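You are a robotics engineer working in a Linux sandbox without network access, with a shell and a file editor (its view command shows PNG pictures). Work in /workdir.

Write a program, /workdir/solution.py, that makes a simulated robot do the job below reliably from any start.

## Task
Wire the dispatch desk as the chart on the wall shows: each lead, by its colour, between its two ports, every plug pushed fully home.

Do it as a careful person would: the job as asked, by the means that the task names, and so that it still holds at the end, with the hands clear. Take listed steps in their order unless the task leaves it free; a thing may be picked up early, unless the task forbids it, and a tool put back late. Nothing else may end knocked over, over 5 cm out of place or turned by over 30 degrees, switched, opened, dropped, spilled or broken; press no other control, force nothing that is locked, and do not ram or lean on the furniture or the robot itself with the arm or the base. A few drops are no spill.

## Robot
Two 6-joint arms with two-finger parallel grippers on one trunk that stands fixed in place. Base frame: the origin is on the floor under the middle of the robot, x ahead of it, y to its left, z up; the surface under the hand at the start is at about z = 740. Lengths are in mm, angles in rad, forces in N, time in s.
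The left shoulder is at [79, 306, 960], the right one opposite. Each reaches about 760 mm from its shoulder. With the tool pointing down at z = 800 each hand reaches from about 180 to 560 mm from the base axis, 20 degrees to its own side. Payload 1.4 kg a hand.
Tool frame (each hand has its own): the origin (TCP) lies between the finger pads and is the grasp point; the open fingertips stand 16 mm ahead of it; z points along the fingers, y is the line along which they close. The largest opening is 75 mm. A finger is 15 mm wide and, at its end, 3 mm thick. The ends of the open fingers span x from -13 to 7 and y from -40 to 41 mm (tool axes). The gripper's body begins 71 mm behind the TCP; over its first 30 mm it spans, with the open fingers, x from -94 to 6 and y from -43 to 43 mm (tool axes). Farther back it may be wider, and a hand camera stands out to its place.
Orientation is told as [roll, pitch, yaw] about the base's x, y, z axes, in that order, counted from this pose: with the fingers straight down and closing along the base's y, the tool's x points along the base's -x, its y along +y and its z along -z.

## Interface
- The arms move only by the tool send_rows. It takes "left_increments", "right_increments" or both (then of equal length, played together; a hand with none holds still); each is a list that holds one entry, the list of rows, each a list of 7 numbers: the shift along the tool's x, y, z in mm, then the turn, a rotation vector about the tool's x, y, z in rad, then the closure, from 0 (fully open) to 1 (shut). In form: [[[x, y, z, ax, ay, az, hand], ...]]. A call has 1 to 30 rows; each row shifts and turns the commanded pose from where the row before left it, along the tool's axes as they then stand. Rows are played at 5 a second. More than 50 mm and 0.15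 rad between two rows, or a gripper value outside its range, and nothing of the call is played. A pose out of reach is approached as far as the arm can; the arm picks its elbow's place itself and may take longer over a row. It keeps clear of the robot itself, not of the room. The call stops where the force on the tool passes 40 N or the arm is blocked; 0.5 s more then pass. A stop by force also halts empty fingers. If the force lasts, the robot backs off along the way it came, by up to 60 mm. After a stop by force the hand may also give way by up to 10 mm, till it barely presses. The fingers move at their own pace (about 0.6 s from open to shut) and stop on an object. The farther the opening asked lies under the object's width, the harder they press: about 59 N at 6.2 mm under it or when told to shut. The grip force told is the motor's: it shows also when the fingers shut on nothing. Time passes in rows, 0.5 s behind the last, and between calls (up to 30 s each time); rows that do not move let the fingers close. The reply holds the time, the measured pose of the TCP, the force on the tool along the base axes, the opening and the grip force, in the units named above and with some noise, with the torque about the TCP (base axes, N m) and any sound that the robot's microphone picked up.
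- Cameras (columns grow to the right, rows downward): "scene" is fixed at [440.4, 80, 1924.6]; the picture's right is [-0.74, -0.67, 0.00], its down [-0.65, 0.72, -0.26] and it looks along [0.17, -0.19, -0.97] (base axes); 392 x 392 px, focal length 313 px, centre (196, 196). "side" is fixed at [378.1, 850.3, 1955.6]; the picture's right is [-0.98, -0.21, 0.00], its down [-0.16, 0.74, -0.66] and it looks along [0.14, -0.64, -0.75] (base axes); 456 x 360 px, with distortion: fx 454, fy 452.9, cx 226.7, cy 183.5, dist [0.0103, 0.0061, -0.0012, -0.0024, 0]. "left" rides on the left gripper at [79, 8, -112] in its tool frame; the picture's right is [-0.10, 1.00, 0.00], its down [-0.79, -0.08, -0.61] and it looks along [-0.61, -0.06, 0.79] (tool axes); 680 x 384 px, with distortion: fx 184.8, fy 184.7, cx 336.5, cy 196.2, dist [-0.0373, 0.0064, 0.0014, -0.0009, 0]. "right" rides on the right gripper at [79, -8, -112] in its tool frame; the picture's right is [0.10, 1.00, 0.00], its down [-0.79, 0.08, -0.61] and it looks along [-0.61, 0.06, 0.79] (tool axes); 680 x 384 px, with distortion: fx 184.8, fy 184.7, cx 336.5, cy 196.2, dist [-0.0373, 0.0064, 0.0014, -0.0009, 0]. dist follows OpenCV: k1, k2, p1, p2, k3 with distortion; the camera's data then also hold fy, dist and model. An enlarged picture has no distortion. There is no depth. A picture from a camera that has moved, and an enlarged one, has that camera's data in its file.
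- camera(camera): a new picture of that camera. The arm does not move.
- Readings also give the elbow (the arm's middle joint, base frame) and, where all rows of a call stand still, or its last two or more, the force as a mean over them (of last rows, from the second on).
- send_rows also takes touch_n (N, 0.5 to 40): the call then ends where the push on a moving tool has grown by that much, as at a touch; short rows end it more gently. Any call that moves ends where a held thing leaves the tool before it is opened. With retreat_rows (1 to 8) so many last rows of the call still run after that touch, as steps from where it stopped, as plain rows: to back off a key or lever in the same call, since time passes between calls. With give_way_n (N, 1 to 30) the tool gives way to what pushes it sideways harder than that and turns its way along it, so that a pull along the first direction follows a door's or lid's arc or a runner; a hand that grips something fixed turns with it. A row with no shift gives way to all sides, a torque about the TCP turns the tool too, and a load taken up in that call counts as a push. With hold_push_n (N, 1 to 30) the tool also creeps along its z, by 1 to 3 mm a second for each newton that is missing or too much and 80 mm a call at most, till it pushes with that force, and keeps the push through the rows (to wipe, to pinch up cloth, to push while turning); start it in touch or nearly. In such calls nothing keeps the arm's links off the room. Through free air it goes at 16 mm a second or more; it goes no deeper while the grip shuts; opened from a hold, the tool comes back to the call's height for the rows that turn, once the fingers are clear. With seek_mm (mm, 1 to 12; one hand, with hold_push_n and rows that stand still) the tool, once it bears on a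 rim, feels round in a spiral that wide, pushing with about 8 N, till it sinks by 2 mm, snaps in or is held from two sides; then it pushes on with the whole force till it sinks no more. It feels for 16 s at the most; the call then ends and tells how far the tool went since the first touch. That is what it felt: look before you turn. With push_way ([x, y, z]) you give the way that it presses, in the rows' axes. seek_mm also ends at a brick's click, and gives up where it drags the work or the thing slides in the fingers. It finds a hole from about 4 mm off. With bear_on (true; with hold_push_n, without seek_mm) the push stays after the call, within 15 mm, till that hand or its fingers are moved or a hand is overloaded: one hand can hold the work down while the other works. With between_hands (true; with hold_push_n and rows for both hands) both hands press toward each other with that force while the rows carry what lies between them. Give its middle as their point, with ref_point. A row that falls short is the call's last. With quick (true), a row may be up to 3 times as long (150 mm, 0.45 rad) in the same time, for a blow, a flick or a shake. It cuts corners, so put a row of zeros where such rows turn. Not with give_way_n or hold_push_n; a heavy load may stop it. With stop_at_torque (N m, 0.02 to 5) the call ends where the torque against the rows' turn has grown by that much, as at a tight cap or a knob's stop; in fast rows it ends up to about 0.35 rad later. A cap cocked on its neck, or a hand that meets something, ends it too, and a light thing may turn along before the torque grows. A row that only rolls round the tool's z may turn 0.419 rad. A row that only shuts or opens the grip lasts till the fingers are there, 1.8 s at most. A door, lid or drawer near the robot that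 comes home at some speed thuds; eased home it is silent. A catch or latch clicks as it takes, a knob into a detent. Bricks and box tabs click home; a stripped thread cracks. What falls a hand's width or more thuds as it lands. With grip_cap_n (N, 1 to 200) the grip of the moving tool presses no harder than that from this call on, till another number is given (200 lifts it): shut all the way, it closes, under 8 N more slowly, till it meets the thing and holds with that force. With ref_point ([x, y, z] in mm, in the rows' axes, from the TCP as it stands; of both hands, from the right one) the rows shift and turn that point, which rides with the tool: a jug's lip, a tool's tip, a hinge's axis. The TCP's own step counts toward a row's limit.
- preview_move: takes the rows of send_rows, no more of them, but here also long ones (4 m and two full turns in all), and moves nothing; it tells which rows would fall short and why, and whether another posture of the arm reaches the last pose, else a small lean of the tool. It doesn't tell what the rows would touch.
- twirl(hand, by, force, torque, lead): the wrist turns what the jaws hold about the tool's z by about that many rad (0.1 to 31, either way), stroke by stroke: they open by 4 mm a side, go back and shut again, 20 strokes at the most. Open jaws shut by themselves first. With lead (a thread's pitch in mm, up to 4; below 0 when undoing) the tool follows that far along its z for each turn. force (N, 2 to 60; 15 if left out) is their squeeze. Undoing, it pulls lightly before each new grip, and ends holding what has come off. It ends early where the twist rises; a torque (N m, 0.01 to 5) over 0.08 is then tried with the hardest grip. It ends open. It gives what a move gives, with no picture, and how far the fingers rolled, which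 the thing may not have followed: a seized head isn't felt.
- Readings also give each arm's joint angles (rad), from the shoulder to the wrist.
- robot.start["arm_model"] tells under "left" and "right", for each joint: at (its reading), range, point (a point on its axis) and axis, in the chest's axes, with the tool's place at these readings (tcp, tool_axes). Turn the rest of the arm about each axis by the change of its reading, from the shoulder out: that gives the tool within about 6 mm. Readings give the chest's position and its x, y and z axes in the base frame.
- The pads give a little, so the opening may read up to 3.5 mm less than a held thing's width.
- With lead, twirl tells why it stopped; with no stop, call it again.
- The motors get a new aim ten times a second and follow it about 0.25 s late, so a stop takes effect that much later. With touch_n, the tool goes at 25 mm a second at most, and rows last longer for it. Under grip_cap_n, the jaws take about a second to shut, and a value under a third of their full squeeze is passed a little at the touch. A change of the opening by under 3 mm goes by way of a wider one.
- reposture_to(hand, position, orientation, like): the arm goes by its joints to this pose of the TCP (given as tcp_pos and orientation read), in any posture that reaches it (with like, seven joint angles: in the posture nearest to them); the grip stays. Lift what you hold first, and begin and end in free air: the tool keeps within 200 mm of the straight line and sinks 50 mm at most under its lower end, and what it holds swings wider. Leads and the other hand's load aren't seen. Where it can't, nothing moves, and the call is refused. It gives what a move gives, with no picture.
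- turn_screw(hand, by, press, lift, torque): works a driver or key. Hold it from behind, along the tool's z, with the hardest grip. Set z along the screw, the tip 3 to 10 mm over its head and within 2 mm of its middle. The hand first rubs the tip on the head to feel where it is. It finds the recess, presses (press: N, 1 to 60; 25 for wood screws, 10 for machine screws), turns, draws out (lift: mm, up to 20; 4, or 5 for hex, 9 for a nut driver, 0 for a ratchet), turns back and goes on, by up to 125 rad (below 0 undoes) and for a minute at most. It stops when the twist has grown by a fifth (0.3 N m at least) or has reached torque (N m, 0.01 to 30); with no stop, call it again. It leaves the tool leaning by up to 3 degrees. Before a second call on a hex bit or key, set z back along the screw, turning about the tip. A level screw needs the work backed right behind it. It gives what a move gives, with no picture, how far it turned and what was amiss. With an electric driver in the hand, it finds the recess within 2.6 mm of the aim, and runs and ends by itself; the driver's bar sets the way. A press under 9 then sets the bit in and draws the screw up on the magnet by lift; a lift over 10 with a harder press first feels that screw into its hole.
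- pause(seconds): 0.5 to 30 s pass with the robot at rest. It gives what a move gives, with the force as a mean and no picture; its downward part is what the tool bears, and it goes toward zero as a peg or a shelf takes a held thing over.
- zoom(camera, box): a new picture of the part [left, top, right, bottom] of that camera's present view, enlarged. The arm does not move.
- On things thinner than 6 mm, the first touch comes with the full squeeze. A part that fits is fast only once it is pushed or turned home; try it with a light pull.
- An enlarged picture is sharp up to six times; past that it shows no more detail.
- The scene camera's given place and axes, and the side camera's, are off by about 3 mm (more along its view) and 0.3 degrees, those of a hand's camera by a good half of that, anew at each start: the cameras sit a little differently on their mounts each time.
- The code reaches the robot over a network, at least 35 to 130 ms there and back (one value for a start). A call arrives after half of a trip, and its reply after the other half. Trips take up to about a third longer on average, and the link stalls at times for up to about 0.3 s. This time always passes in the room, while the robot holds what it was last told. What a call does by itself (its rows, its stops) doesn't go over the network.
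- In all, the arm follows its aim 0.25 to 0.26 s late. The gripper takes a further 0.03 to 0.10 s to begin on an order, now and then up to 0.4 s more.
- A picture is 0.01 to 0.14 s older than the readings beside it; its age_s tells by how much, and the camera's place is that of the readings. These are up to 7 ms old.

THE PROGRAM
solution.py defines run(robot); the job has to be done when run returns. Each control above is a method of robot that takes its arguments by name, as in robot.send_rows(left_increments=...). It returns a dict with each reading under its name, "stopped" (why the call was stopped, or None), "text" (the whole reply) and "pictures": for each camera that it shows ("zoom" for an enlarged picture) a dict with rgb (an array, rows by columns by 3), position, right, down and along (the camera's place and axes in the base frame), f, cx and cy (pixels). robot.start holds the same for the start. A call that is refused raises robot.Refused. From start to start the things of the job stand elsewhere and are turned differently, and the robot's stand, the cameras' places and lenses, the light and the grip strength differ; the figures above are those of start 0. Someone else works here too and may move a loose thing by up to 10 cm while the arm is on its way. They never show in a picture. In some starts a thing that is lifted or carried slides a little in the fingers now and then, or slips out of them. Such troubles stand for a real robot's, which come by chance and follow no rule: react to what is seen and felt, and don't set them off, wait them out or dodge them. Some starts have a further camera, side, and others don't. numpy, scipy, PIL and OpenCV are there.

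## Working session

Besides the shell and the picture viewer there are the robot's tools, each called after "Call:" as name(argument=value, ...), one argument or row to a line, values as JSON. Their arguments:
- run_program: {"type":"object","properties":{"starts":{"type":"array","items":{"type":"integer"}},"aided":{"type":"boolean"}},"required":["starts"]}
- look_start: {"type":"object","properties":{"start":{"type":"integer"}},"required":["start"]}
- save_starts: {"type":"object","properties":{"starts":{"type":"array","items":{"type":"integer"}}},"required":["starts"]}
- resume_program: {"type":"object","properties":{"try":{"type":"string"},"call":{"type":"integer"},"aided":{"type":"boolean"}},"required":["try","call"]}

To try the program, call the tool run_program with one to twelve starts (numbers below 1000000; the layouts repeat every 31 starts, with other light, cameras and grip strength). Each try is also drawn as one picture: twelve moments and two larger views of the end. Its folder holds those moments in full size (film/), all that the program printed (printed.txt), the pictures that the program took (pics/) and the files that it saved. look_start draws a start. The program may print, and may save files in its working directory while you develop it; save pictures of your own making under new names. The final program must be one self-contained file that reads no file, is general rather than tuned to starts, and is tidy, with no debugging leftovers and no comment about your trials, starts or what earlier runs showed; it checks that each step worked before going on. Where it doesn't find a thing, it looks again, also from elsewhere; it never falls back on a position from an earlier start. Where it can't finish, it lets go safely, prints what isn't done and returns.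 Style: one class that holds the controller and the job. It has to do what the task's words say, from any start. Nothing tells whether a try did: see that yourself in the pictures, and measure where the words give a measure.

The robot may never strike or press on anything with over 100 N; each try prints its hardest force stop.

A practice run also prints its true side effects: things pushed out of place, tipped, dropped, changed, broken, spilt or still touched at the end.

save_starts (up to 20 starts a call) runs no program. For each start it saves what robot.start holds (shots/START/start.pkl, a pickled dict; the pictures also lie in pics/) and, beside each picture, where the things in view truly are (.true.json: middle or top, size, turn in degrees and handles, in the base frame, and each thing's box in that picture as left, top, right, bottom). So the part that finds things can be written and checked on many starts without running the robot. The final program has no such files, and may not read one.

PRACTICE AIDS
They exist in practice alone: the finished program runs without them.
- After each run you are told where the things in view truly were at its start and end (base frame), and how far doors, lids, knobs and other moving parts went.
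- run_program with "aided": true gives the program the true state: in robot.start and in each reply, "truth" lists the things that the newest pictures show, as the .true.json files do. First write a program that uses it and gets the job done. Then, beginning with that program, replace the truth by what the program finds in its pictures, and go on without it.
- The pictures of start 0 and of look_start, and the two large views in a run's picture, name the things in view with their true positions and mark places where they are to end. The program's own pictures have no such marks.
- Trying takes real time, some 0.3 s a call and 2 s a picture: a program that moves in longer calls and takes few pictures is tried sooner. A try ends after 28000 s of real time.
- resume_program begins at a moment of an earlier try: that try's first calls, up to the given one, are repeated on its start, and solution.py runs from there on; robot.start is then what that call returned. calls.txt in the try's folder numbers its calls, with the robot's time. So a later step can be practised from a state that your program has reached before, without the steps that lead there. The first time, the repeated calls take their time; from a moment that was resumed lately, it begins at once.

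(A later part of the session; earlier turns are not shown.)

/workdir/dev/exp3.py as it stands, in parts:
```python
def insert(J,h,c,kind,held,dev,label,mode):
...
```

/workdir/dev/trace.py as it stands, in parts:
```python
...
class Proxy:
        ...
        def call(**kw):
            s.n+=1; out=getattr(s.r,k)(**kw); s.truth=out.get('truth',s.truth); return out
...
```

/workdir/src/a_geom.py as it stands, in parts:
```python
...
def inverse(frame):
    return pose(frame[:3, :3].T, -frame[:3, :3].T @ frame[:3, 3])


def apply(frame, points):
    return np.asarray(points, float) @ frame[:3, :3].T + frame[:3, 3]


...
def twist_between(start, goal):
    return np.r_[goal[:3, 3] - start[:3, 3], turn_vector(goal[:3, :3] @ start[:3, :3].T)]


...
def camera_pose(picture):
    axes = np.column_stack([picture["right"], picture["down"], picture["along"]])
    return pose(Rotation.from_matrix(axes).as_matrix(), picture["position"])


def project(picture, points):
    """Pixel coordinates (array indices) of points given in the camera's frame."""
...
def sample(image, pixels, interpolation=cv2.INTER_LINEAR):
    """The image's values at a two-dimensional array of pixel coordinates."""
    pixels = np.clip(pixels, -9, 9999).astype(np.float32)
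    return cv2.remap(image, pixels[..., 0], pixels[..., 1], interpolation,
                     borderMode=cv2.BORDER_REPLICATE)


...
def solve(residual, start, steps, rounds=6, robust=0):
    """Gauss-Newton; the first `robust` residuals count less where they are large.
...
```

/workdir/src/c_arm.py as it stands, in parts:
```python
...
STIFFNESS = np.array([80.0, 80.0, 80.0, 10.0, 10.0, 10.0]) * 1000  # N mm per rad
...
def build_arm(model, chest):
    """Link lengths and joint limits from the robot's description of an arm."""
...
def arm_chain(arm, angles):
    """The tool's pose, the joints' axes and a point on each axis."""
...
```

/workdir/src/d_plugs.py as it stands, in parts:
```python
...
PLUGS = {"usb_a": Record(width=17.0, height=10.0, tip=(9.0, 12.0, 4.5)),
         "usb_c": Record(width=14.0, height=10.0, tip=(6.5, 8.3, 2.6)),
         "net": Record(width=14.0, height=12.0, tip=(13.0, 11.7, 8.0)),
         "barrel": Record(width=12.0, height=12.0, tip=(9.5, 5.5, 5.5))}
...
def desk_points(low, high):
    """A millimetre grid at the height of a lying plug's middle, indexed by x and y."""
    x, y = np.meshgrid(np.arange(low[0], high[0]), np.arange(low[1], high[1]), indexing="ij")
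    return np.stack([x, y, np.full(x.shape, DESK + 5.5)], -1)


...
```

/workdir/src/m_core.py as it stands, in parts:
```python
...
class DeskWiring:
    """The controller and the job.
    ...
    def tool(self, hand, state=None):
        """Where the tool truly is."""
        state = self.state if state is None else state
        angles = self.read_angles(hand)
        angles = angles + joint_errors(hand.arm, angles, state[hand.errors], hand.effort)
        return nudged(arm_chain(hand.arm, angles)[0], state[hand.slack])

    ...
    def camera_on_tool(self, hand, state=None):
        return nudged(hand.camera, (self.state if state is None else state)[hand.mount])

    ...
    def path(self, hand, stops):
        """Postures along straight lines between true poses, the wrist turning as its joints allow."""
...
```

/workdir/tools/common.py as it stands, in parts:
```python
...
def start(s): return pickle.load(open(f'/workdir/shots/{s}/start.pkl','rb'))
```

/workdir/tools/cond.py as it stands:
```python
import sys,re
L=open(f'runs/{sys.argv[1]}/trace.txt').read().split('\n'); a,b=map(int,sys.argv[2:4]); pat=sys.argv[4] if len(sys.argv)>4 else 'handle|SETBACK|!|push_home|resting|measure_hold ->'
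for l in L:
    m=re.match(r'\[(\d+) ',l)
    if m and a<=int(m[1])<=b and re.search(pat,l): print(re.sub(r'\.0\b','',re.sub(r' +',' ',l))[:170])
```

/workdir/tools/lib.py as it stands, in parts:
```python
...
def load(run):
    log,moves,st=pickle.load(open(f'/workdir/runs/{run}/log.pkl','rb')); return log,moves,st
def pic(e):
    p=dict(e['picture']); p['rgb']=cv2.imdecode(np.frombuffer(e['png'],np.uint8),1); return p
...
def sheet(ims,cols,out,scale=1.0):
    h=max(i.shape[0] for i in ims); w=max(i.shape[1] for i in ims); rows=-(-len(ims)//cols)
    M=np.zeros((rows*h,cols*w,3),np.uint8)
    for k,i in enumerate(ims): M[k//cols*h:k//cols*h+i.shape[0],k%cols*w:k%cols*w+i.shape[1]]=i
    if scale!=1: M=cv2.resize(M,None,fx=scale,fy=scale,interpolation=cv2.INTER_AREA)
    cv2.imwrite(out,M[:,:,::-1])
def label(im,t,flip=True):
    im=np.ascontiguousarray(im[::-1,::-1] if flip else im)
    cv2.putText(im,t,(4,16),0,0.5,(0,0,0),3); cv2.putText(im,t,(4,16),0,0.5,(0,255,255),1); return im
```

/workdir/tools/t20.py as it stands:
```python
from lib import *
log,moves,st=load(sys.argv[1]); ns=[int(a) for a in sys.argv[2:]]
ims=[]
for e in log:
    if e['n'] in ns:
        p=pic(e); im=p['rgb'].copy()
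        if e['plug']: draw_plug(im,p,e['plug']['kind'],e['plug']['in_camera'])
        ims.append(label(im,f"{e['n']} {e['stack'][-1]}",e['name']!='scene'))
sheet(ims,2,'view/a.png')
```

```bash
cd /workdir && cat > tools/t21.py <<'E'
# spring wrench and effort-free tip during pushes
from lib import *
import re
run=sys.argv[1]; a,b=map(int,sys.argv[2:4])
log,moves,st=load(run)
class R: start=st
J=DeskWiring(R()); H={h.name:h for h in J.hands}
tr={}
for l in open(f'runs/{run}/trace.txt'):
    m=re.match(r'\[(\d+) ',l)
    if m and 'press ->' in l: tr[int(m[1])]=tr.get(int(m[1]),'')+re.search(r'F \S+',l)[0]+' '+re.sub(r'\.0\b','',l[l.find('TRUE')+5:].strip())
    if m and '!' in l: tr[int(m[1])]=('SNAP ' if 'snap' in l else '')+('BLOCK ' if 'blocked' in l else '')
np.set_printoptions(precision=1)
for n,name,stack,aim,read,F,rows in moves:
    if a<=n<=b and stack[-1]=='press':
        e=[e for e in log if e['n']<n][-1]; nxt=[x for x in log if x['n']>n][0]; h=H[name]
        state=nxt['state']; tool,axes,pts=arm_chain(h.arm,read); held=J.camera_on_tool(h,state)@e['plug']['in_camera']
        tip=apply(tool@held,(PLUGS[e['plug']['kind']].tip[0],0,0))
        Jm=np.c_[np.cross(axes,tip-pts),axes]; w=np.linalg.solve(Jm,STIFFNESS*(aim-read))
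        d=twist_between(tool,arm_chain(h.arm,aim)[0])
        print(n,'tip',tip,'dcmd',d[:3],np.degrees(d[3:]),'spr',w[:3],(w[3:]/100),'F',np.array(F),tr.get(n,'')[:70])
E
python tools/t21.py 011_start1 56 67 | sed 's/  */ /g;s/\[ /[/g'; python tools/t21.py 011_start1 96 108| sed 's/  */ /g;s/\[ /[/g'
```

```text
56 tip [522.7 15.2 788.1] dcmd [0.4 -0.1 -1.6] [0.1 0.5 -0.3] spr [4.9 -3.6 -0.3] [7.5 12. 4.6] F [-1.9 0.9 0.6] F 0.0 [497, 21, 782] yaw 2 tilt 92 computer [595, 0] 0
57 tip [522.8 15.3 788. ] dcmd [0.9 -0.2 -1.6] [0. 0.3 -0.3] spr [4.5 -3.1 -0.6] [6.3 10.1 3.7] F [-1.3 0.4 -0.2] F 0.0 [497, 21, 782] yaw 2 tilt 92 computer [595, 0] 0
58 tip [523.9 15.6 788.1] dcmd [9.8 -2. 5.6] [-0.8 -1.9 0.6] spr [5.2 -3.2 -0.5] [6.4 8.1 4.2] F [-0.1 -1.7 -0.7] F 1.5 [497, 21, 781] yaw 1 tilt 92 computer [595, 0] 0
59 tip [525.3 16.1 786.3] dcmd [18.2 -3.6 15.3] [-1.7 -4.1 1.4] spr [4.8 -2.2 0.7] [4.5 5.9 3.3] F [-2.9 1.2 -2. ] F 3.0 [498, 21, 779] yaw 1 tilt 92 computer [595, 0] 0
60 tip [526.8 16.5 786.5] dcmd [26.6 -4.9 23.2] [-2.8 -6.1 2.1] spr [5.3 -1.5 0.9] [2.7 3.8 2.1] F [-4. 0.4 -1.6] F 4.5 [499, 21, 779] yaw 1 tilt 92 computer [595, 0] 0
61 tip [528.3 17. 786.9] dcmd [34.8 -5.8 31.1] [-3.7 -8.3 2.7] spr [3.5 1.3 0.8] [-3.3 -5.4 -2.3] F [-7.5 1.2 -1.7] F 6.0 [500, 21, 779] yaw 1 tilt 92 computer [595, 0] 0
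62 tip [528.4 16.9 787. ] dcmd [35.4 -5.7 31.1] [-3.7 -8.3 2.7] spr [4.7 0.5 0.7] [-1.6 -2.6 -1.2] F [-6.2 2.3 -0.5] F 6.0 [500, 21, 779] yaw 1 tilt 92 computer [595, 0] 0
63 tip [529.4 17.5 787.7] dcmd [43.5 -6.7 39.1] [-4.6 -10.2 3.6] spr [8.1 -1.8 0.9] [3. 2.7 2.4] F [-5.3 -1.1 -1.6] F 7.5 [500, 21, 779] yaw 1 tilt 91 computer [595, 0] 0
64 tip [529.9 17.9 787.8] dcmd [51.8 -7. 48. ] [-5.4 -12.4 4.2] spr [9.1 -1.4 1. ] [2.3 1.3 1.4] F [-9. 1.6 -3.2] F 9.0 [501, 21, 779] yaw 1 tilt 92 computer [595, 0] 0
65 tip [531.1 18. 788.2] dcmd [58.7 -7.1 56.8] [-6.4 -14.3 5.1] spr [8.8 -0.2 1.4] [-0.5 -2.4 -0.1] F [-8.8 0.7 -1.8] F 10.5 [502, 21, 779] yaw 1 tilt 92 computer [595, 0] 0
66 tip [531.9 18.5 788.3] dcmd [66.5 -7.1 66.3] [-7.2 -16.3 6. ] spr [11.6 -1.6 1.6] [2.5 0.9 2. ] F [-12. 0.5 -3.1] F 12.0 [502, 21, 779] yaw 1 tilt 92 computer [595, 0] 0
67 tip [535.8 21.9 785.9] dcmd [0. 0. 0.] [0. 0. 0.] spr [-0. 0. -0.] [-0. 0. -0.] F [0.9 0.5 -0.4] SNAP BLOCK F 13.5 [509, 26, 779] yaw 2 tilt 92 computer [598, 3] -2
96 tip [524.6 173.4 786.5] dcmd [9.9 -0.1 5.5] [-0.2 -1.9 0.3] spr [5.9 -1.1 -0.9] [2.7 9.2 1.3] F [-2.3 0.8 -1.1] F 1.5 [497, 175, 781] yaw 1 tilt 88 computer [598, 3] -2
97 tip [524.8 173.4 786.5] dcmd [10.6 -0.1 5.4] [-0.2 -1.9 0.3] spr [7.4 -1.6 -1.1] [3.6 12.3 1.9] F [-2.4 -0.8 -0.9] F 1.5 [497, 175, 781] yaw 1 tilt 88 computer [598, 3] -2
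98 tip [525.6 173.6 787.7] dcmd [20.9 -1.7 13.4] [-0.7 -4.4 0.6] spr [9.6 -2. -1.5] [4.5 12.8 2.4] F [-1. 0. -1.4] F 3.0 [497, 175, 781] yaw 1 tilt 88 computer [598, 3] -2
99 tip [526.9 173.8 787.5] dcmd [29.9 -3.3 23.4] [-1.3 -6.8 1.2] spr [10.1 -2.3 -0.2] [4.9 13.1 3.3] F [-4.2 0.4 -1.9] F 4.5 [498, 175, 781] yaw 1 tilt 88 computer [598, 3] -2
100 tip [527.7 174.2 788. ] dcmd [39.3 -4.6 33.1] [-1.9 -9.4 1.6] spr [10.9 -2.4 -0.1] [4.9 11.4 3.4] F [-4.1 -0.4 -1.7] F 6.0 [499, 175, 781] yaw 1 tilt 88 computer [598, 3] -2
101 tip [528.8 174.3 788.3] dcmd [47.7 -5.7 43.4] [-2.5 -11.8 1.9] spr [11.5 -2.3 0.7] [4.8 10.7 3.3] F [-4.2 -0.8 -3.3] F 7.5 [499, 175, 781] yaw 1 tilt 88 computer [598, 3] -2
102 tip [529.7 174.4 788.8] dcmd [56.1 -6.4 53.9] [-3.1 -14.1 2.3] spr [13.4 -2.4 1.3] [5. 12.5 3.4] F [-6.8 0. -2.6] F 9.0 [500, 175, 781] yaw 1 tilt 89 computer [598, 3] -2
103 tip [527.8 173.1 786.2] dcmd [0. 0. 0.] [0. 0. 0.] spr [-0. 0. -0.] [-0. 0. -0.] F [0.3 -1.7 1.6] BLOCK F 10.5 [501, 175, 781] yaw 1 tilt 88 computer [598, 3] -2
104 tip [527.9 173.2 786.5] dcmd [-0. -0.1 -0.2] [0.1 0.2 -0.1] spr [2.1 -0.8 0.1] [1.8 5.5 1.1] F [-1.1 -0.3 -0.3] F 0.0 [501, 175, 781] yaw 1 tilt 88 computer [598, 3] -2
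105 tip [527.6 172.4 786.8] dcmd [-3.6 0.7 -0.2] [0.1 0.3 -0. ] spr [-5.5 1.7 1.3] [-3.3 -9.7 -2.2] F [2.3 -1.2 -2. ] F 0.0 [501, 175, 781] yaw 1 tilt 88 computer [598, 3] -2
106 tip [526.2 171.1 786.3] dcmd [-14. 2.9 -7.7] [1.1 3.2 -0.3] spr [-2.8 -0.1 2. ] [1. 2.6 0.8] F [3. -0.3 -1.3] F -1.5 [500, 175, 780] yaw 1 tilt 89 computer [598, 3] -2
107 tip [525.3 170.2 786.2] dcmd [-24.8 3.8 -14.7] [1.6 5.6 -0.6] spr [-4.4 -0.5 1.8] [1.8 2.3 1.6] F [4.3 -1.3 -0.2] F -3.0 [500, 175, 781] yaw 1 tilt 89 computer [598, 3] -2
108 tip [493.4 177.4 766.2] dcmd [-5.7 -2.4 -4.6] [-0.1 1.6 -0.6] spr [2.9 -2.2 -1. ] [3.6 8.2 2.2] F [-0.9 0.2 -0.2] F -4.5 [467, 182, 765] yaw 5 tilt 82 printer [627, 331] -1
```

```bash
cd /workdir && cat > tools/t22.py <<'E'
# table of all pushes
from lib import *
import re
run=sys.argv[1]
log,moves,st=load(run); M={m[0]:m for m in moves}
cur=[];head='';last=''
for l in open(f'runs/{run}/trace.txt'):
    m=re.match(r'\[(\d+) ',l)
    if not m: continue
    n=int(m[1])
    if ' handle ' in l: head=' '.join(l.split()[3:5])+' '+re.search(r"'(l|r)",l)[1]
    if 'aim ->' in l: cur=[];flag=''
    if '!' in l: flag=('SNAP ' if 'snap' in l else '')+('BLOCK ' if 'blocked' in l else '')
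    if 'press ->' in l:
        t=re.search(r'TRUE \[(.*?)\] yaw (\S+) tilt (\d+)',l); dv=re.search(head.split()[1]+r' \[(.*?)\] (\S+)',l)
        cur.append((n,float(re.search(r'F (\S+)',l)[1]),t and (eval(t[1]),float(t[2]),int(t[3])),dv and (eval(dv[1]),float(dv[2]))))
    if 'push_home ->' in l:
        c=cur[:-1]; T=[x for x in c if x[2]]; D=[x[3] for x in cur if x[3]]
        if not c: continue
        key=head
        if 'False' in l and last.count(key)>=int(sys.argv[2]): continue
        last+=key
        ok=[x for x in c if np.abs(M[x[0]][3]-M[x[0]][4]).max()>0]
        print(n,head,flag,'F',c[-1][1],'err',np.abs(M[ok[-1][0]][3]-M[ok[-1][0]][4])[3:5].round(2),'x:',' '.join(f"{x[2][0][0]:.0f}" for x in {x[1]:x for x in T}.values()),'z',T[-1][2][0][2] if T else '',T[-1][2][1:] if T else '','dev',(D[0],D[-1]) if D and D[0]!=D[-1] else '')
E
for s in 1 2 3; do echo start $s; python tools/t22.py 011_start$s 2 | sed 's/\.0\b//g'; done
```

```text
start 1
68 black computer l SNAP BLOCK  F 13.5 err [0.22 0.1 ] x: 497 497 498 499 500 500 501 502 502 509 z 779 (2, 92) dev (((595, 0), 0), ((598, 3), -2))
104 black power l BLOCK  F 10.5 err [0.18 0.04] x: 491 497 497 498 499 499 500 501 z 781 (1, 88) dev 
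134 black power l BLOCK  F 10.5 err [0.18 0.03] x: 494 497 498 499 499 499 501 501 z 781 (1, 88) dev 
1027 green printer l BLOCK  F 9 err [0.17 0.02] x: 514 515 515 515 516 516 516 z 779 (0, 91) dev 
1048 green printer l BLOCK  F 9 err [0.16 0.02] x: 513 513 514 515 515 516 516 z 779 (0, 92) dev 
2042 yellow computer l BLOCK  F 12 err [0.2  0.07] x: 498 503 503 504 507 508 508 509 521 z 779 (0, 92) dev (((598, 3), -2), ((605, 7), -6))
2071 yellow computer l BLOCK  F 12 err [0.21 0.06] x: 512 512 512 512 512 512 512 512 501 z 772 (-4, 88) dev 
2137 yellow computer l SNAP BLOCK  F 13.5 err [0.24 0.05] x: 513 517 517 520 521 521 521 522 523 526 z 779 (-7, 92) dev 
2169 yellow power l  F 0 err [0.01 0.  ] x: 492 z 790 (-97, 99) dev 
2190 yellow power l  F 1.5 err [0.01 0.01] x: 475 493 z 796 (-99, 102) dev 
start 2
67 black power r SNAP  F 13.5 err [0.19 0.15] x: 446 448 449 449 450 451 451 451 452 456 z 780 (0, 89) dev 
141 black computer l SNAP  F 12 err [0.18 0.12] x: 440 447 449 449 450 451 451 452 455 z 781 (-1, 89) dev 
177 yellow power l  F 1.5 err [0.01 0.01] x: 426 444 z 794 (-99, 103) dev 
209 yellow power l  F 0 err [0.01 0.  ] x: 443 z 789 (-98, 101) dev 
start 3
48 green computer r BLOCK  F 9 err [0.17 0.02] x: 498 498 498 498 499 499 499 z 780 (1, 91) dev 
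70 green computer r BLOCK  F 10.5 err [0.19 0.02] x: 497 497 497 499 499 500 500 500 z 780 (1, 91) dev 
738 black power r BLOCK  F 12 err [0.18 0.08] x: 496 497 498 499 500 501 501 501 502 z 780 (0, 89) dev 
766 black power r BLOCK  F 13.5 err [0.22 0.09] x: 491 496 496 497 497 497 497 497 497 489 z 780 (2, 87) dev 
931 black power l BLOCK  F 10.5 err [0.17 0.08] x: 496 497 498 499 500 501 501 501 z 781 (2, 88) dev 
965 black power l BLOCK  F 12 err [0.17 0.09] x: 496 497 498 499 500 500 501 501 503 z 780 (2, 89) dev 
1024 black power l SNAP BLOCK  F 12 err [0.18 0.08] x: 491 498 499 499 500 501 501 502 505 z 780 (1, 89) dev 
1059 black computer r BLOCK  F 10.5 err [0.18 0.03] x: 491 498 499 499 500 501 501 501 z 780 (-1, 89) dev 
1085 black computer r BLOCK  F 9 err [0.16 0.03] x: 496 497 498 499 499 500 501 z 781 (-1, 89) dev 
1937 green printer l  F 13.5 err [0.22 0.06] x: 490 490 490 490 490 490 490 490 490 490 z 781 (7, 94) dev 
1959 green printer l SNAP  F 12 err [0.19 0.06] x: 489 490 491 491 491 492 492 493 496 z 780 (7, 91) dev 
2324 yellow computer r BLOCK  F 10.5 err [0.2  0.05] x: 496 498 498 499 499 502 503 506 z 779 (0, 91) dev (((597, -200), 0), ((598, -199), -1))
2353 yellow computer r BLOCK  F 12 err [0.19 0.06] x: 500 500 502 503 503 504 505 509 515 z 779 (-1, 93) dev (((598, -199), -1), ((604, -196), -4))
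2531 yellow computer l  F 13.5 err [0.21 0.08] x: 517 518 518 518 518 518 518 518 519 528 z 786 (-8, 82) dev (((610, -193), -7), ((617, -196), -9))
2562 yellow computer l BLOCK  F 13.5 err [0.2  0.07] x: 529 529 529 529 529 529 529 529 530 524 z 774 (-11, 77) dev (((617, -196), -9), ((619, -197), -10))
2728 red power r SNAP BLOCK  F 13.5 err [0.22 0.11] x: 496 497 499 500 500 500 501 502 502 506 z 780 (0, 90) dev 
2769 red printer r BLOCK  F 12 err [0.19 0.09] x: 494 496 497 498 499 499 500 500 502 z 780 (7, 90) dev 
2798 red printer r SNAP  F 10.5 err [0.17 0.08] x: 497 497 498 499 499 500 500 505 z 780 (7, 91) dev 
```

```bash
cd /workdir && python tools/cond.py 011_start3 17 48 '.' | grep -v survey | cut -c1-170; sed -n 36,42p runs/011_start3/calls.txt | cut -c1-100; python - <<'E'
import sys; sys.path.insert(0,'tools')
from lib import *
st=start(0); a=build_arm(st['arm_model']['left'],np.array(st['chest position'])); print(a)
E
```

```text
[19 55] handle green computer USB 1 ('right', 40, 0, 18) 91 [ 467. -427. 745.] -91
[21 64] look_at_lying -> usb_a 0.99 [ 470.21 -417.76 743.09 -0.83 -0.36 -89.53] TRUE [471, -427, 745] yaw -91 tilt 90 
[26 71] grip -> 0 16 z 0.8 [-0.9, 0.8, 2.3] 
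[27 72] measure_hold [ 24.94 0.02 -15.07 -0. 0. -0. ]
[28 72] measure_hold -> 0.96 [ 21.62 0.6 -12.75 0.98 0. -0.27] 
[30 77] look_at_port -> [-55.95 -4.83 30.42] [ 512.82 -188.12 1.36] TRUE [439, -226, 811] yaw -1 tilt 90 computer [595, -200] 0 
[34 81] look_at_port -> [-7.31 3.58 1.68] [ 512.24 -187.95 1.2 ] TRUE [488, -218, 782] yaw 0 tilt 91 computer [595, -200] 0 
[37 84] aim -> (0, 0) [-3.84 0.01 -0.36] [-2.1, 0.5, 1.1] 
[38 85] press -> F 0 [-0.5 0.46 0.31] [ 0.09 -0.45 -0.11] [-1, -0.1, 0.2] TRUE [495, -221, 780] yaw 0 tilt 91 computer [595, -200] 0 
[39 86] press -> F 0 [ 1.17 0.14 -0.11] [-0.02 0.11 -0.07] [-0.9, -0.1, -0.6] TRUE [496, -222, 780] yaw 0 tilt 91 computer [595, -200] 0 
[40 87] press -> F 0 [ 2.54 0.32 -0.29] [-0.11 0.22 -0.03] [-2.8, -0.6, 0.8] TRUE [497, -221, 780] yaw 0 tilt 91 computer [595, -200] 0 
[41 88] press -> F 0 [ 2.7 0.41 -0.39] [-0.12 0.39 -0.03] [-2.6, -0.3, 1.3] TRUE [498, -221, 780] yaw 0 tilt 90 computer [595, -200] 0 
[42 89] press -> F 1.5 [ 1.61 0.83 -1.2 ] [-0.18 0.88 0.27] [0.7, -0.9, -0.3] TRUE [498, -221, 780] yaw 1 tilt 90 computer [595, -200] 0 
[43 90] press -> F 3 [ 1.07 -0.59 -1.99] [-0.13 0.76 0.18] [-3.1, 0.5, -0.3] TRUE [498, -221, 780] yaw 1 tilt 90 computer [595, -200] 0 
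[44 92] press -> F 4.5 [ 0.16 -1.16 -2.84] [-0.1 0.93 0.03] [-3.3, 0.2, -1.3] TRUE [498, -221, 780] yaw 1 tilt 90 computer [595, -200] 0 
[45 93] press -> F 6 [-0.6 -1.47 -3.71] [-0.23 0.91 0.08] [-3.9, 0.3, -3.3] TRUE [499, -221, 780] yaw 1 tilt 91 computer [595, -200] 0 
[46 94] press -> F 7.5 [-1.34 -2.26 -4.67] [-0.2 1.13 0.05] [-5.5, 0.4, -3.7] TRUE [499, -221, 780] yaw 1 tilt 91 computer [595, -200] 0 
[47 96] ! ['stopped in row 3 (right hand): the arm was blocked; the commanded pose is now the measured one']
[47 96] press -> F 9 [ 3.73 0.32 -0.39] [0.06 0.21 0.25] [-1.9, 1.4, 1.7] TRUE [499, -221, 780] yaw 1 tilt 91 computer [595, -200] 0 
[48 97] press -> F 0 [ 3.83 0.32 -0.3 ] [0.06 0.21 0.25] [-2.3, 0.2, 0.8] TRUE [499, -221, 780] yaw 1 tilt 91 computer [595, -200] 0 
[48 97] push_home -> False 
36 83.5 s send_rows
37 84.4 s send_rows
38 85.4 s send_rows
39 86.3 s send_rows
40 87.3 s send_rows
41 88.2 s send_rows
42 89.4 s send_rows
namespace(base=array([ 60.1, 300.1, 959.9]), links=array([ 19.986, 263.974, 252.26 ,  74.043]), wrist=array([ -43.943,   -0.044, -166.287]), limits=array([[-3.019,  2.583],
       [-1.536,  2.059],
       [-0.205,  2.814],
       [-1.295,  1.776],
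       [-1.536,  1.536],
       [-2.06 ,  2.059]]))
```

```bash
cd /workdir && python tools/cond.py 011_start2 146 178 '.' | grep -v survey | cut -c1-170;  python tools/t20.py 011_start2 $(python - <<'E'
import pickle
log=pickle.load(open('runs/011_start2/log.pkl','rb'))[0]
print(*[e['n'] for e in log if 147<e['n']<178][:4])
E
)
```

```text
[147 282] handle yellow power NET ('left', 40, 0, 18) 83 [ 324. -217. 746.] -96
[150 294] look_at_lying -> net 0.87 [ 322.09 -224.89 733.76 -7.73 -5.02 -91.62] TRUE [327, -219, 747] yaw -85 tilt 90 scale [537, -269] 1 
[154 300] grip -> 0 11.3 z 1.3 [-1, 2.1, 5.2] 
[155 302] measure_hold [ 24.73 0.05 -25.33 0. -0. -0. ]
[156 302] measure_hold -> 0.75 [ 26.23 -1.11 -27.04 2.16 11.8 0.03] 
[158 309] look_at_port -> [-58.29 -2.39 28.19] [463.52 85.23 2.04] TRUE [366, 29, 817] yaw -92 tilt 101 computer [545, -100] 0 
[162 314] look_at_port -> [-7.82 1.73 1.05] [463.62 85.17 2.03] TRUE [416, 33, 789] yaw -98 tilt 102 computer [545, -100] 0 
[169 321] aim -> (0, 0) [-1.47 -1.05 0.3 ] [-0.1, -0.7, -0.3] 
[170 322] press -> F 0 [-0.36 -0.17 0.46] [-0.22 -0.19 0.19] [0, -0.4, 1.4] TRUE [424, 31, 789] yaw -98 tilt 102 computer [545, -100] 0 
[171 323] press -> F 0 [0.42 0.87 0.35] [-0.23 -0.19 0.31] [-0.2, -0.3, 0.6] TRUE [424, 32, 789] yaw -98 tilt 102 computer [545, -100] 0 
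[172 324] press -> F 0 [1.15 1.96 0.24] [-0.21 -0.06 0.36] [-0.2, 0.2, 1] TRUE [425, 33, 788] yaw -98 tilt 102 computer [545, -100] 0 
[173 325] press -> F 0 [ 1.73 2.13 -0.18] [-0.21 -0.05 0.36] [-0.3, 0.3, 0] TRUE [426, 33, 788] yaw -98 tilt 102 computer [545, -100] 0 
[174 326] press -> F 1.5 [ 9.32 -0.11 6.49] [-0.89 -0.99 0.75] [-0.3, -0.6, -1.2] TRUE [434, 30, 795] yaw -100 tilt 103 computer [545, -100] 0 
[175 327] press -> F 1.5 [16.07 2.47 7.32] [-0.63 -1.35 1. ] [-1.9, 1.1, 0.2] TRUE [440, 33, 796] yaw -99 tilt 103 computer [545, -100] 0 
[176 328] press -> F 1.5 [19.95 1.98 5.12] [-0.42 -0.9 0.64] [-1.8, 0.9, 0.8] TRUE [444, 32, 794] yaw -99 tilt 103 computer [545, -100] 0 
[177 329] press -> F 0 [19.32 2.9 3.26] [0.1 0.09 0.15] [-0.5, 0.2, -0.8] TRUE [443, 35, 792] yaw -98 tilt 102 computer [545, -100] 0 
[177 329] push_home -> False 
[178 330] press -> F 0 [15.93 3.5 0.73] [ 0.21 0.33 -0.07] [0.5, -1, -0.3] TRUE [441, 37, 789] yaw -97 tilt 101 computer [545, -100] 0 
```

View /workdir/view/a.png

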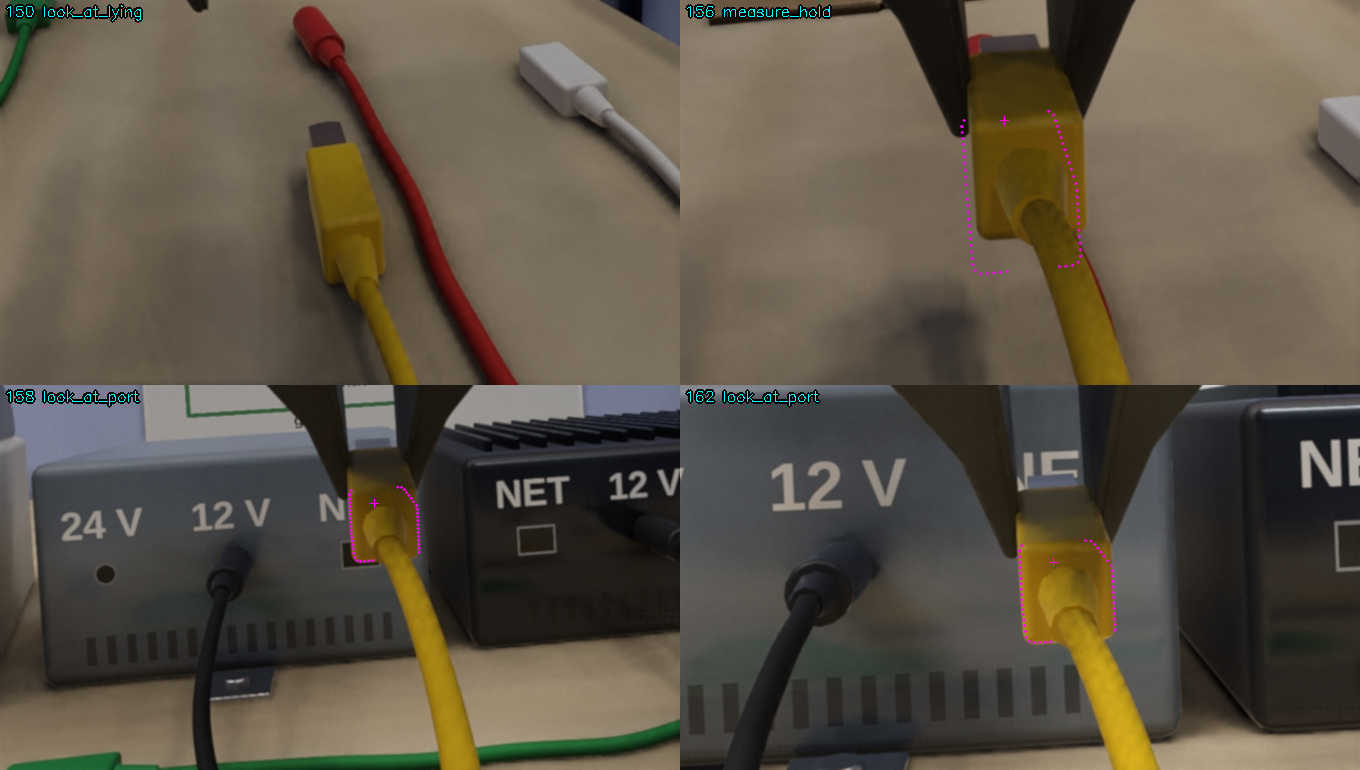

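```bash
cd /workdir
grep -h "aim ->" -A1 runs/011_start*/trace.txt | grep -o "yaw [-0-9]*" | awk '{a=$2; if(a>45||a<-45) print a}' | sort -n | uniq -c | tr '\n' ';'; echo
python tools/cond.py 011_start2 0 9999 'handle|SETBACK|heard|stopped in' | grep -v blocked | head -40;  python tools/cond.py 011_start2 0 30 'lying|grip'; python tools/cond.py 011_start2 650 9999 'lying|grip|!'
```

```text
      2 -160;      1 -159;      1 -151;      1 -150;      1 -149;      1 -147;      1 -144;      1 -143;      1 -126;      1 -121;      1 -119;      2 -117;      1 -115;      2 -105;      5 -101;      3 -100;      3 -99;      5 -98;      4 -97;      1 -96;      4 -95;      4 -94;      1 -93;      1 -92;      1 -91;      1 -90;      1 -83;      1 69;      1 121;      1 147;      1 167;
[19 56] handle green computer USB 1 ('right', 40, 0, 18) 30 [ 408. -391. 745.] -88
[25 73] SETBACK the fingers did not close on the green plug
[31 81] handle black power 12 V ('right', 40, 0, 18) 0 [352. 81. 746.] 87
[66 132] ! ['heard: snap']
[73 144] handle black computer 12 V ('left', 40, 0, 23) 249 [451. 66. 746.] 2
[75 157] SETBACK the black plug is not where it was seen
[81 166] handle black computer 12 V ('right', 40, 0, 23) 284 [451. 66. 746.] 2
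[83 179] SETBACK the black plug is not where it was seen
[89 188] handle black computer 12 V ('right', 20, 0, 7) 211 [ 336. -212. 746.] -78
[105 221] handle black computer 12 V ('left', 40, 0, 18) 50 [344. -48. 746.] -41
[140 270] ! ['heard: snap']
[147 282] handle yellow power NET ('left', 40, 0, 18) 83 [ 324. -217. 746.] -96
[312 474] handle yellow power NET ('left', 40, 0, 18) 0 [301. 110. 746.] -80
[494 677] handle yellow power NET ('left', 40, 0, 18) 8 [324. 99. 746.] 35
[650 854] handle yellow power NET ('left', 20, 0, 14) 105 [321. -16. 746.] 20
[669 892] handle yellow power NET ('left', 40, 0, 18) 96 [333. -17. 746.] 11
[675 907] SETBACK the fingers did not close on the yellow plug
[678 914] SETBACK the left arm did not get where it was sent
[21 67] look_at_lying -> usb_a 0.95 [ 426.17 -399.15 743.82 -1.41 -1.04 -87.1 ] TRUE [421, -390, 745] yaw -88 tilt 90 
[25 73] grip -> 0 0 z 9.9 [-1.7, 0.1, 3.2] 
[26 75] grip -> 12 11.9 z 9.9 [-1.9, -0.2, 4.6] 
[652 866] look_at_lying -> net 0.95 [324.51 -4.14 747.12 -4.13 4.63 18.5 ] TRUE [328, -10, 747] yaw -162 tilt 84 computer [545, -100] 0 
[659 875] grip -> 0 13.6 z -2 [0.3, 0, 2.5] 
[664 885] grip -> 25.6 25.5 z -1.9 [0, 1.3, 3.6] 
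[670 903] ! ["left hand out of reach, approached as far as the arm can: row 25 (row 25: the arm would meet the robot's body; short by 18 mm and 0 rad)"]
[671 903] look_at_lying -> net 0.96 [334.03 -9.32 748.66 -1.67 6.98 11.07] TRUE [338, -16, 747] yaw -170 tilt 84 computer [545, -100] 0 
[672 904] ! ["left hand out of reach, approached as far as the arm can: row 1 (row 1: the arm would meet the robot's body; short by 7 mm and 0 rad)"]
[673 904] ! ["left hand out of reach, approached as far as the arm can: row 1 (row 1: the arm would meet the robot's body; short by 8 mm and 0 rad)"]
[674 905] ! ["left hand out of reach, approached as far as the arm can: row 1 (row 1: the arm would meet the robot's body; short by 8 mm and 0 rad)"]
[675 907] grip -> 0 0 z 64.7 [0.4, 0.3, -0.3] 
[676 909] grip -> 12 11.9 z 64.4 [0.3, -1, -0.2] 
[678 914] ! ['left hand out of reach, approached as far as the arm can: row 1 (row 1: joint 4 at its end (1 is at the shoulder); short by 10 mm and 0 rad)']
```

```bash
cd /workdir && cat > tools/t23.py <<'E'
# top views of surveys
from lib import *
def topview(es,low=(170,-560),high=(620,420),k=1):
    pts=desk_points(low,high); top=np.zeros(pts.shape,np.uint8); best=np.full(pts.shape[:2],1e9)
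    for e in es:
        p=pic(e); u=project(p,apply(inverse(camera_pose(p)),pts)); d=np.abs(u-196).max(-1); m=(d<best)&(d<196)
        top[m]=sample(p['rgb'],u)[m]; best=np.minimum(best,d)
    return top
if __name__=='__main__':
    log,moves,st=load(sys.argv[1]); S=[e for e in log if e['name']=='scene']; G=[]
    for e in S:
        if G and e['n']-G[-1][-1]['n']==1: G[-1].append(e)
        else: G.append([e])
    print([g[0]['n'] for g in G])
    idx=[int(a) for a in sys.argv[2:]] or range(len(G))
    sheet([label(topview(G[i]),str(G[i][0]['n'])) for i in idx],2,'view/a.png',0.7)
E
python tools/t23.py 011_start2 0 1 2 5 6 7 8 -1
```

```text
[17, 29, 71, 79, 87, 103, 145, 310, 492, 648, 667]
```

View /workdir/view/a.png

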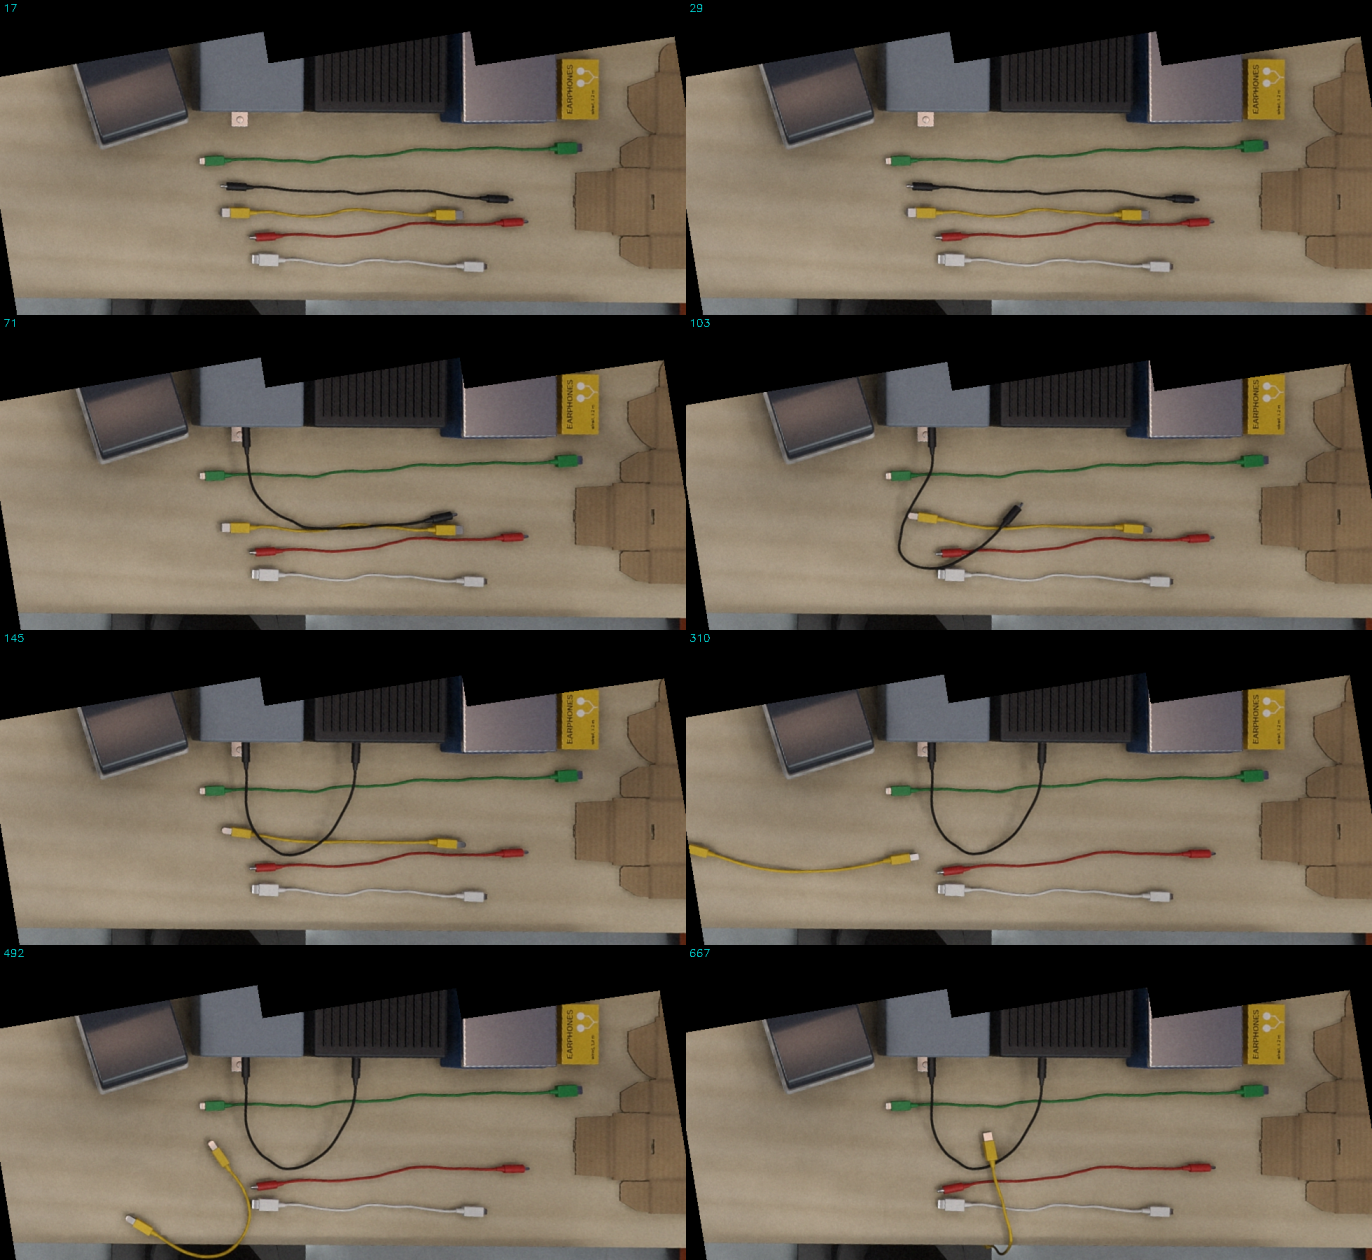

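```bash
cd /workdir && python tools/cond.py 011_start3 0 9999 'handle|heard|stopped in|reach' | grep -v "blocked" | cut -c1-110 | awk '{k=$3$4$5$6$7$8$9; if(k!=p) print; p=k}'; python tools/t23.py 011_start3 0 1 5 -14 -11 -8 -6 -3
```

```text
[19 55] handle green computer USB 1 ('right', 40, 0, 18) 91 [ 467. -427. 745.] -91
[342 422] handle green computer USB 1 ('right', 20, 0, 14) 116 [ 324. -292. 745.] 20
[376 487] handle green computer USB 1 ('right', 0, 0, 14) 105 [ 304. -439. 745.] 2
[393 518] handle green computer USB 1 ('right', 40, 0, 18) 14 [ 321. -374. 745.] 38
[702 877] handle black power 12 V ('right', 40, 0, 18) 0 [407. -10. 746.] 91
[896 1097] handle black power 12 V ('left', 40, 0, 18) 11 [376. 46. 746.] 19
[1030 1248] handle black computer 12 V ('right', 40, 0, 18) 0 [ 395. -298. 746.] -71
[1210 1458] ! ['stopped in row 3 (right hand): the force on the tool passed its limit at 40 N (the readings ar
[1216 1466] handle black computer 12 V ('right', 40, 0, 18) 60 [ 401. -162. 746.] -2
[1905 2231] handle green printer USB ('left', 40, 0, 18) 27 [418. -68. 745.] -7
[1958 2296] ! ['heard: snap']
[1965 2307] handle green computer USB 1 ('right', 40, 0, 18) 57 [ 353. -235. 745.] -37
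[2117 2475] handle black computer 12 V ('right', 40, 0, 18) 1 [ 473. -171. 746.] 6
[2290 2666] handle yellow computer NET ('right', 40, 0, 18) 0 [ 375. -340. 746.] -90
[2488 2888] handle yellow computer NET ('left', 40, 0, 18) 0 [448. -97. 746.] -23
[2694 3110] handle red power 24 V ('right', 40, 0, 18) 0 [ 358. -440. 746.] -83
[2734 3167] handle red printer 24 V ('right', 40, 0, 23) 32 [287. -68. 746.] 108
[2797 3248] ! ['heard: snap']
[2804 3261] handle yellow computer NET ('left', 20, 0, 23) 168 [441. -81. 746.] -11
[2822 3294] handle yellow computer NET ('right', 40, 0, 14) 153 [446. -84. 746.] -15
[2838 3328] handle green computer USB 1 ('right', 40, 0, 23) 89 [ 419. -103. 745.] 9
[3023 3534] handle black computer 12 V ('right', 40, 0, 18) 3 [ 500. -153. 746.] 36
[3228 3760] handle yellow computer NET ('right', 20, 0, 14) 105 [306. -42. 746.] 117
[3259 3823] handle yellow power NET ('left', 40, 0, 18) 45 [ 466. -173. 746.] -64
[3281 3861] handle green computer USB 1 ('right', 40, 0, 18) 6 [ 493. -205. 745.] -13
[3461 4062] handle white scale USB ('right', 40, 0, 18) 0 [ 285. -325. 745.] -86
[3561 4237] handle yellow computer NET ('right', 40, 0, 23) 83 [422. -60. 746.] 17
[3613 4302] ! ['stopped in row 4 (right hand): the force on the tool passed its limit at 46 N (the readings ar
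[17, 178, 340, 357, 374, 391, 548, 700, 894, 1028, 1203, 1214, 1386, 1560, 1735, 1903, 1963, 2115, 2288, 2486, 2692, 2732, 2802, 2820, 2836, 3021, 3226, 3245, 3257, 3279, 3459, 3479, 3499, 3519, 3539, 3559]
```

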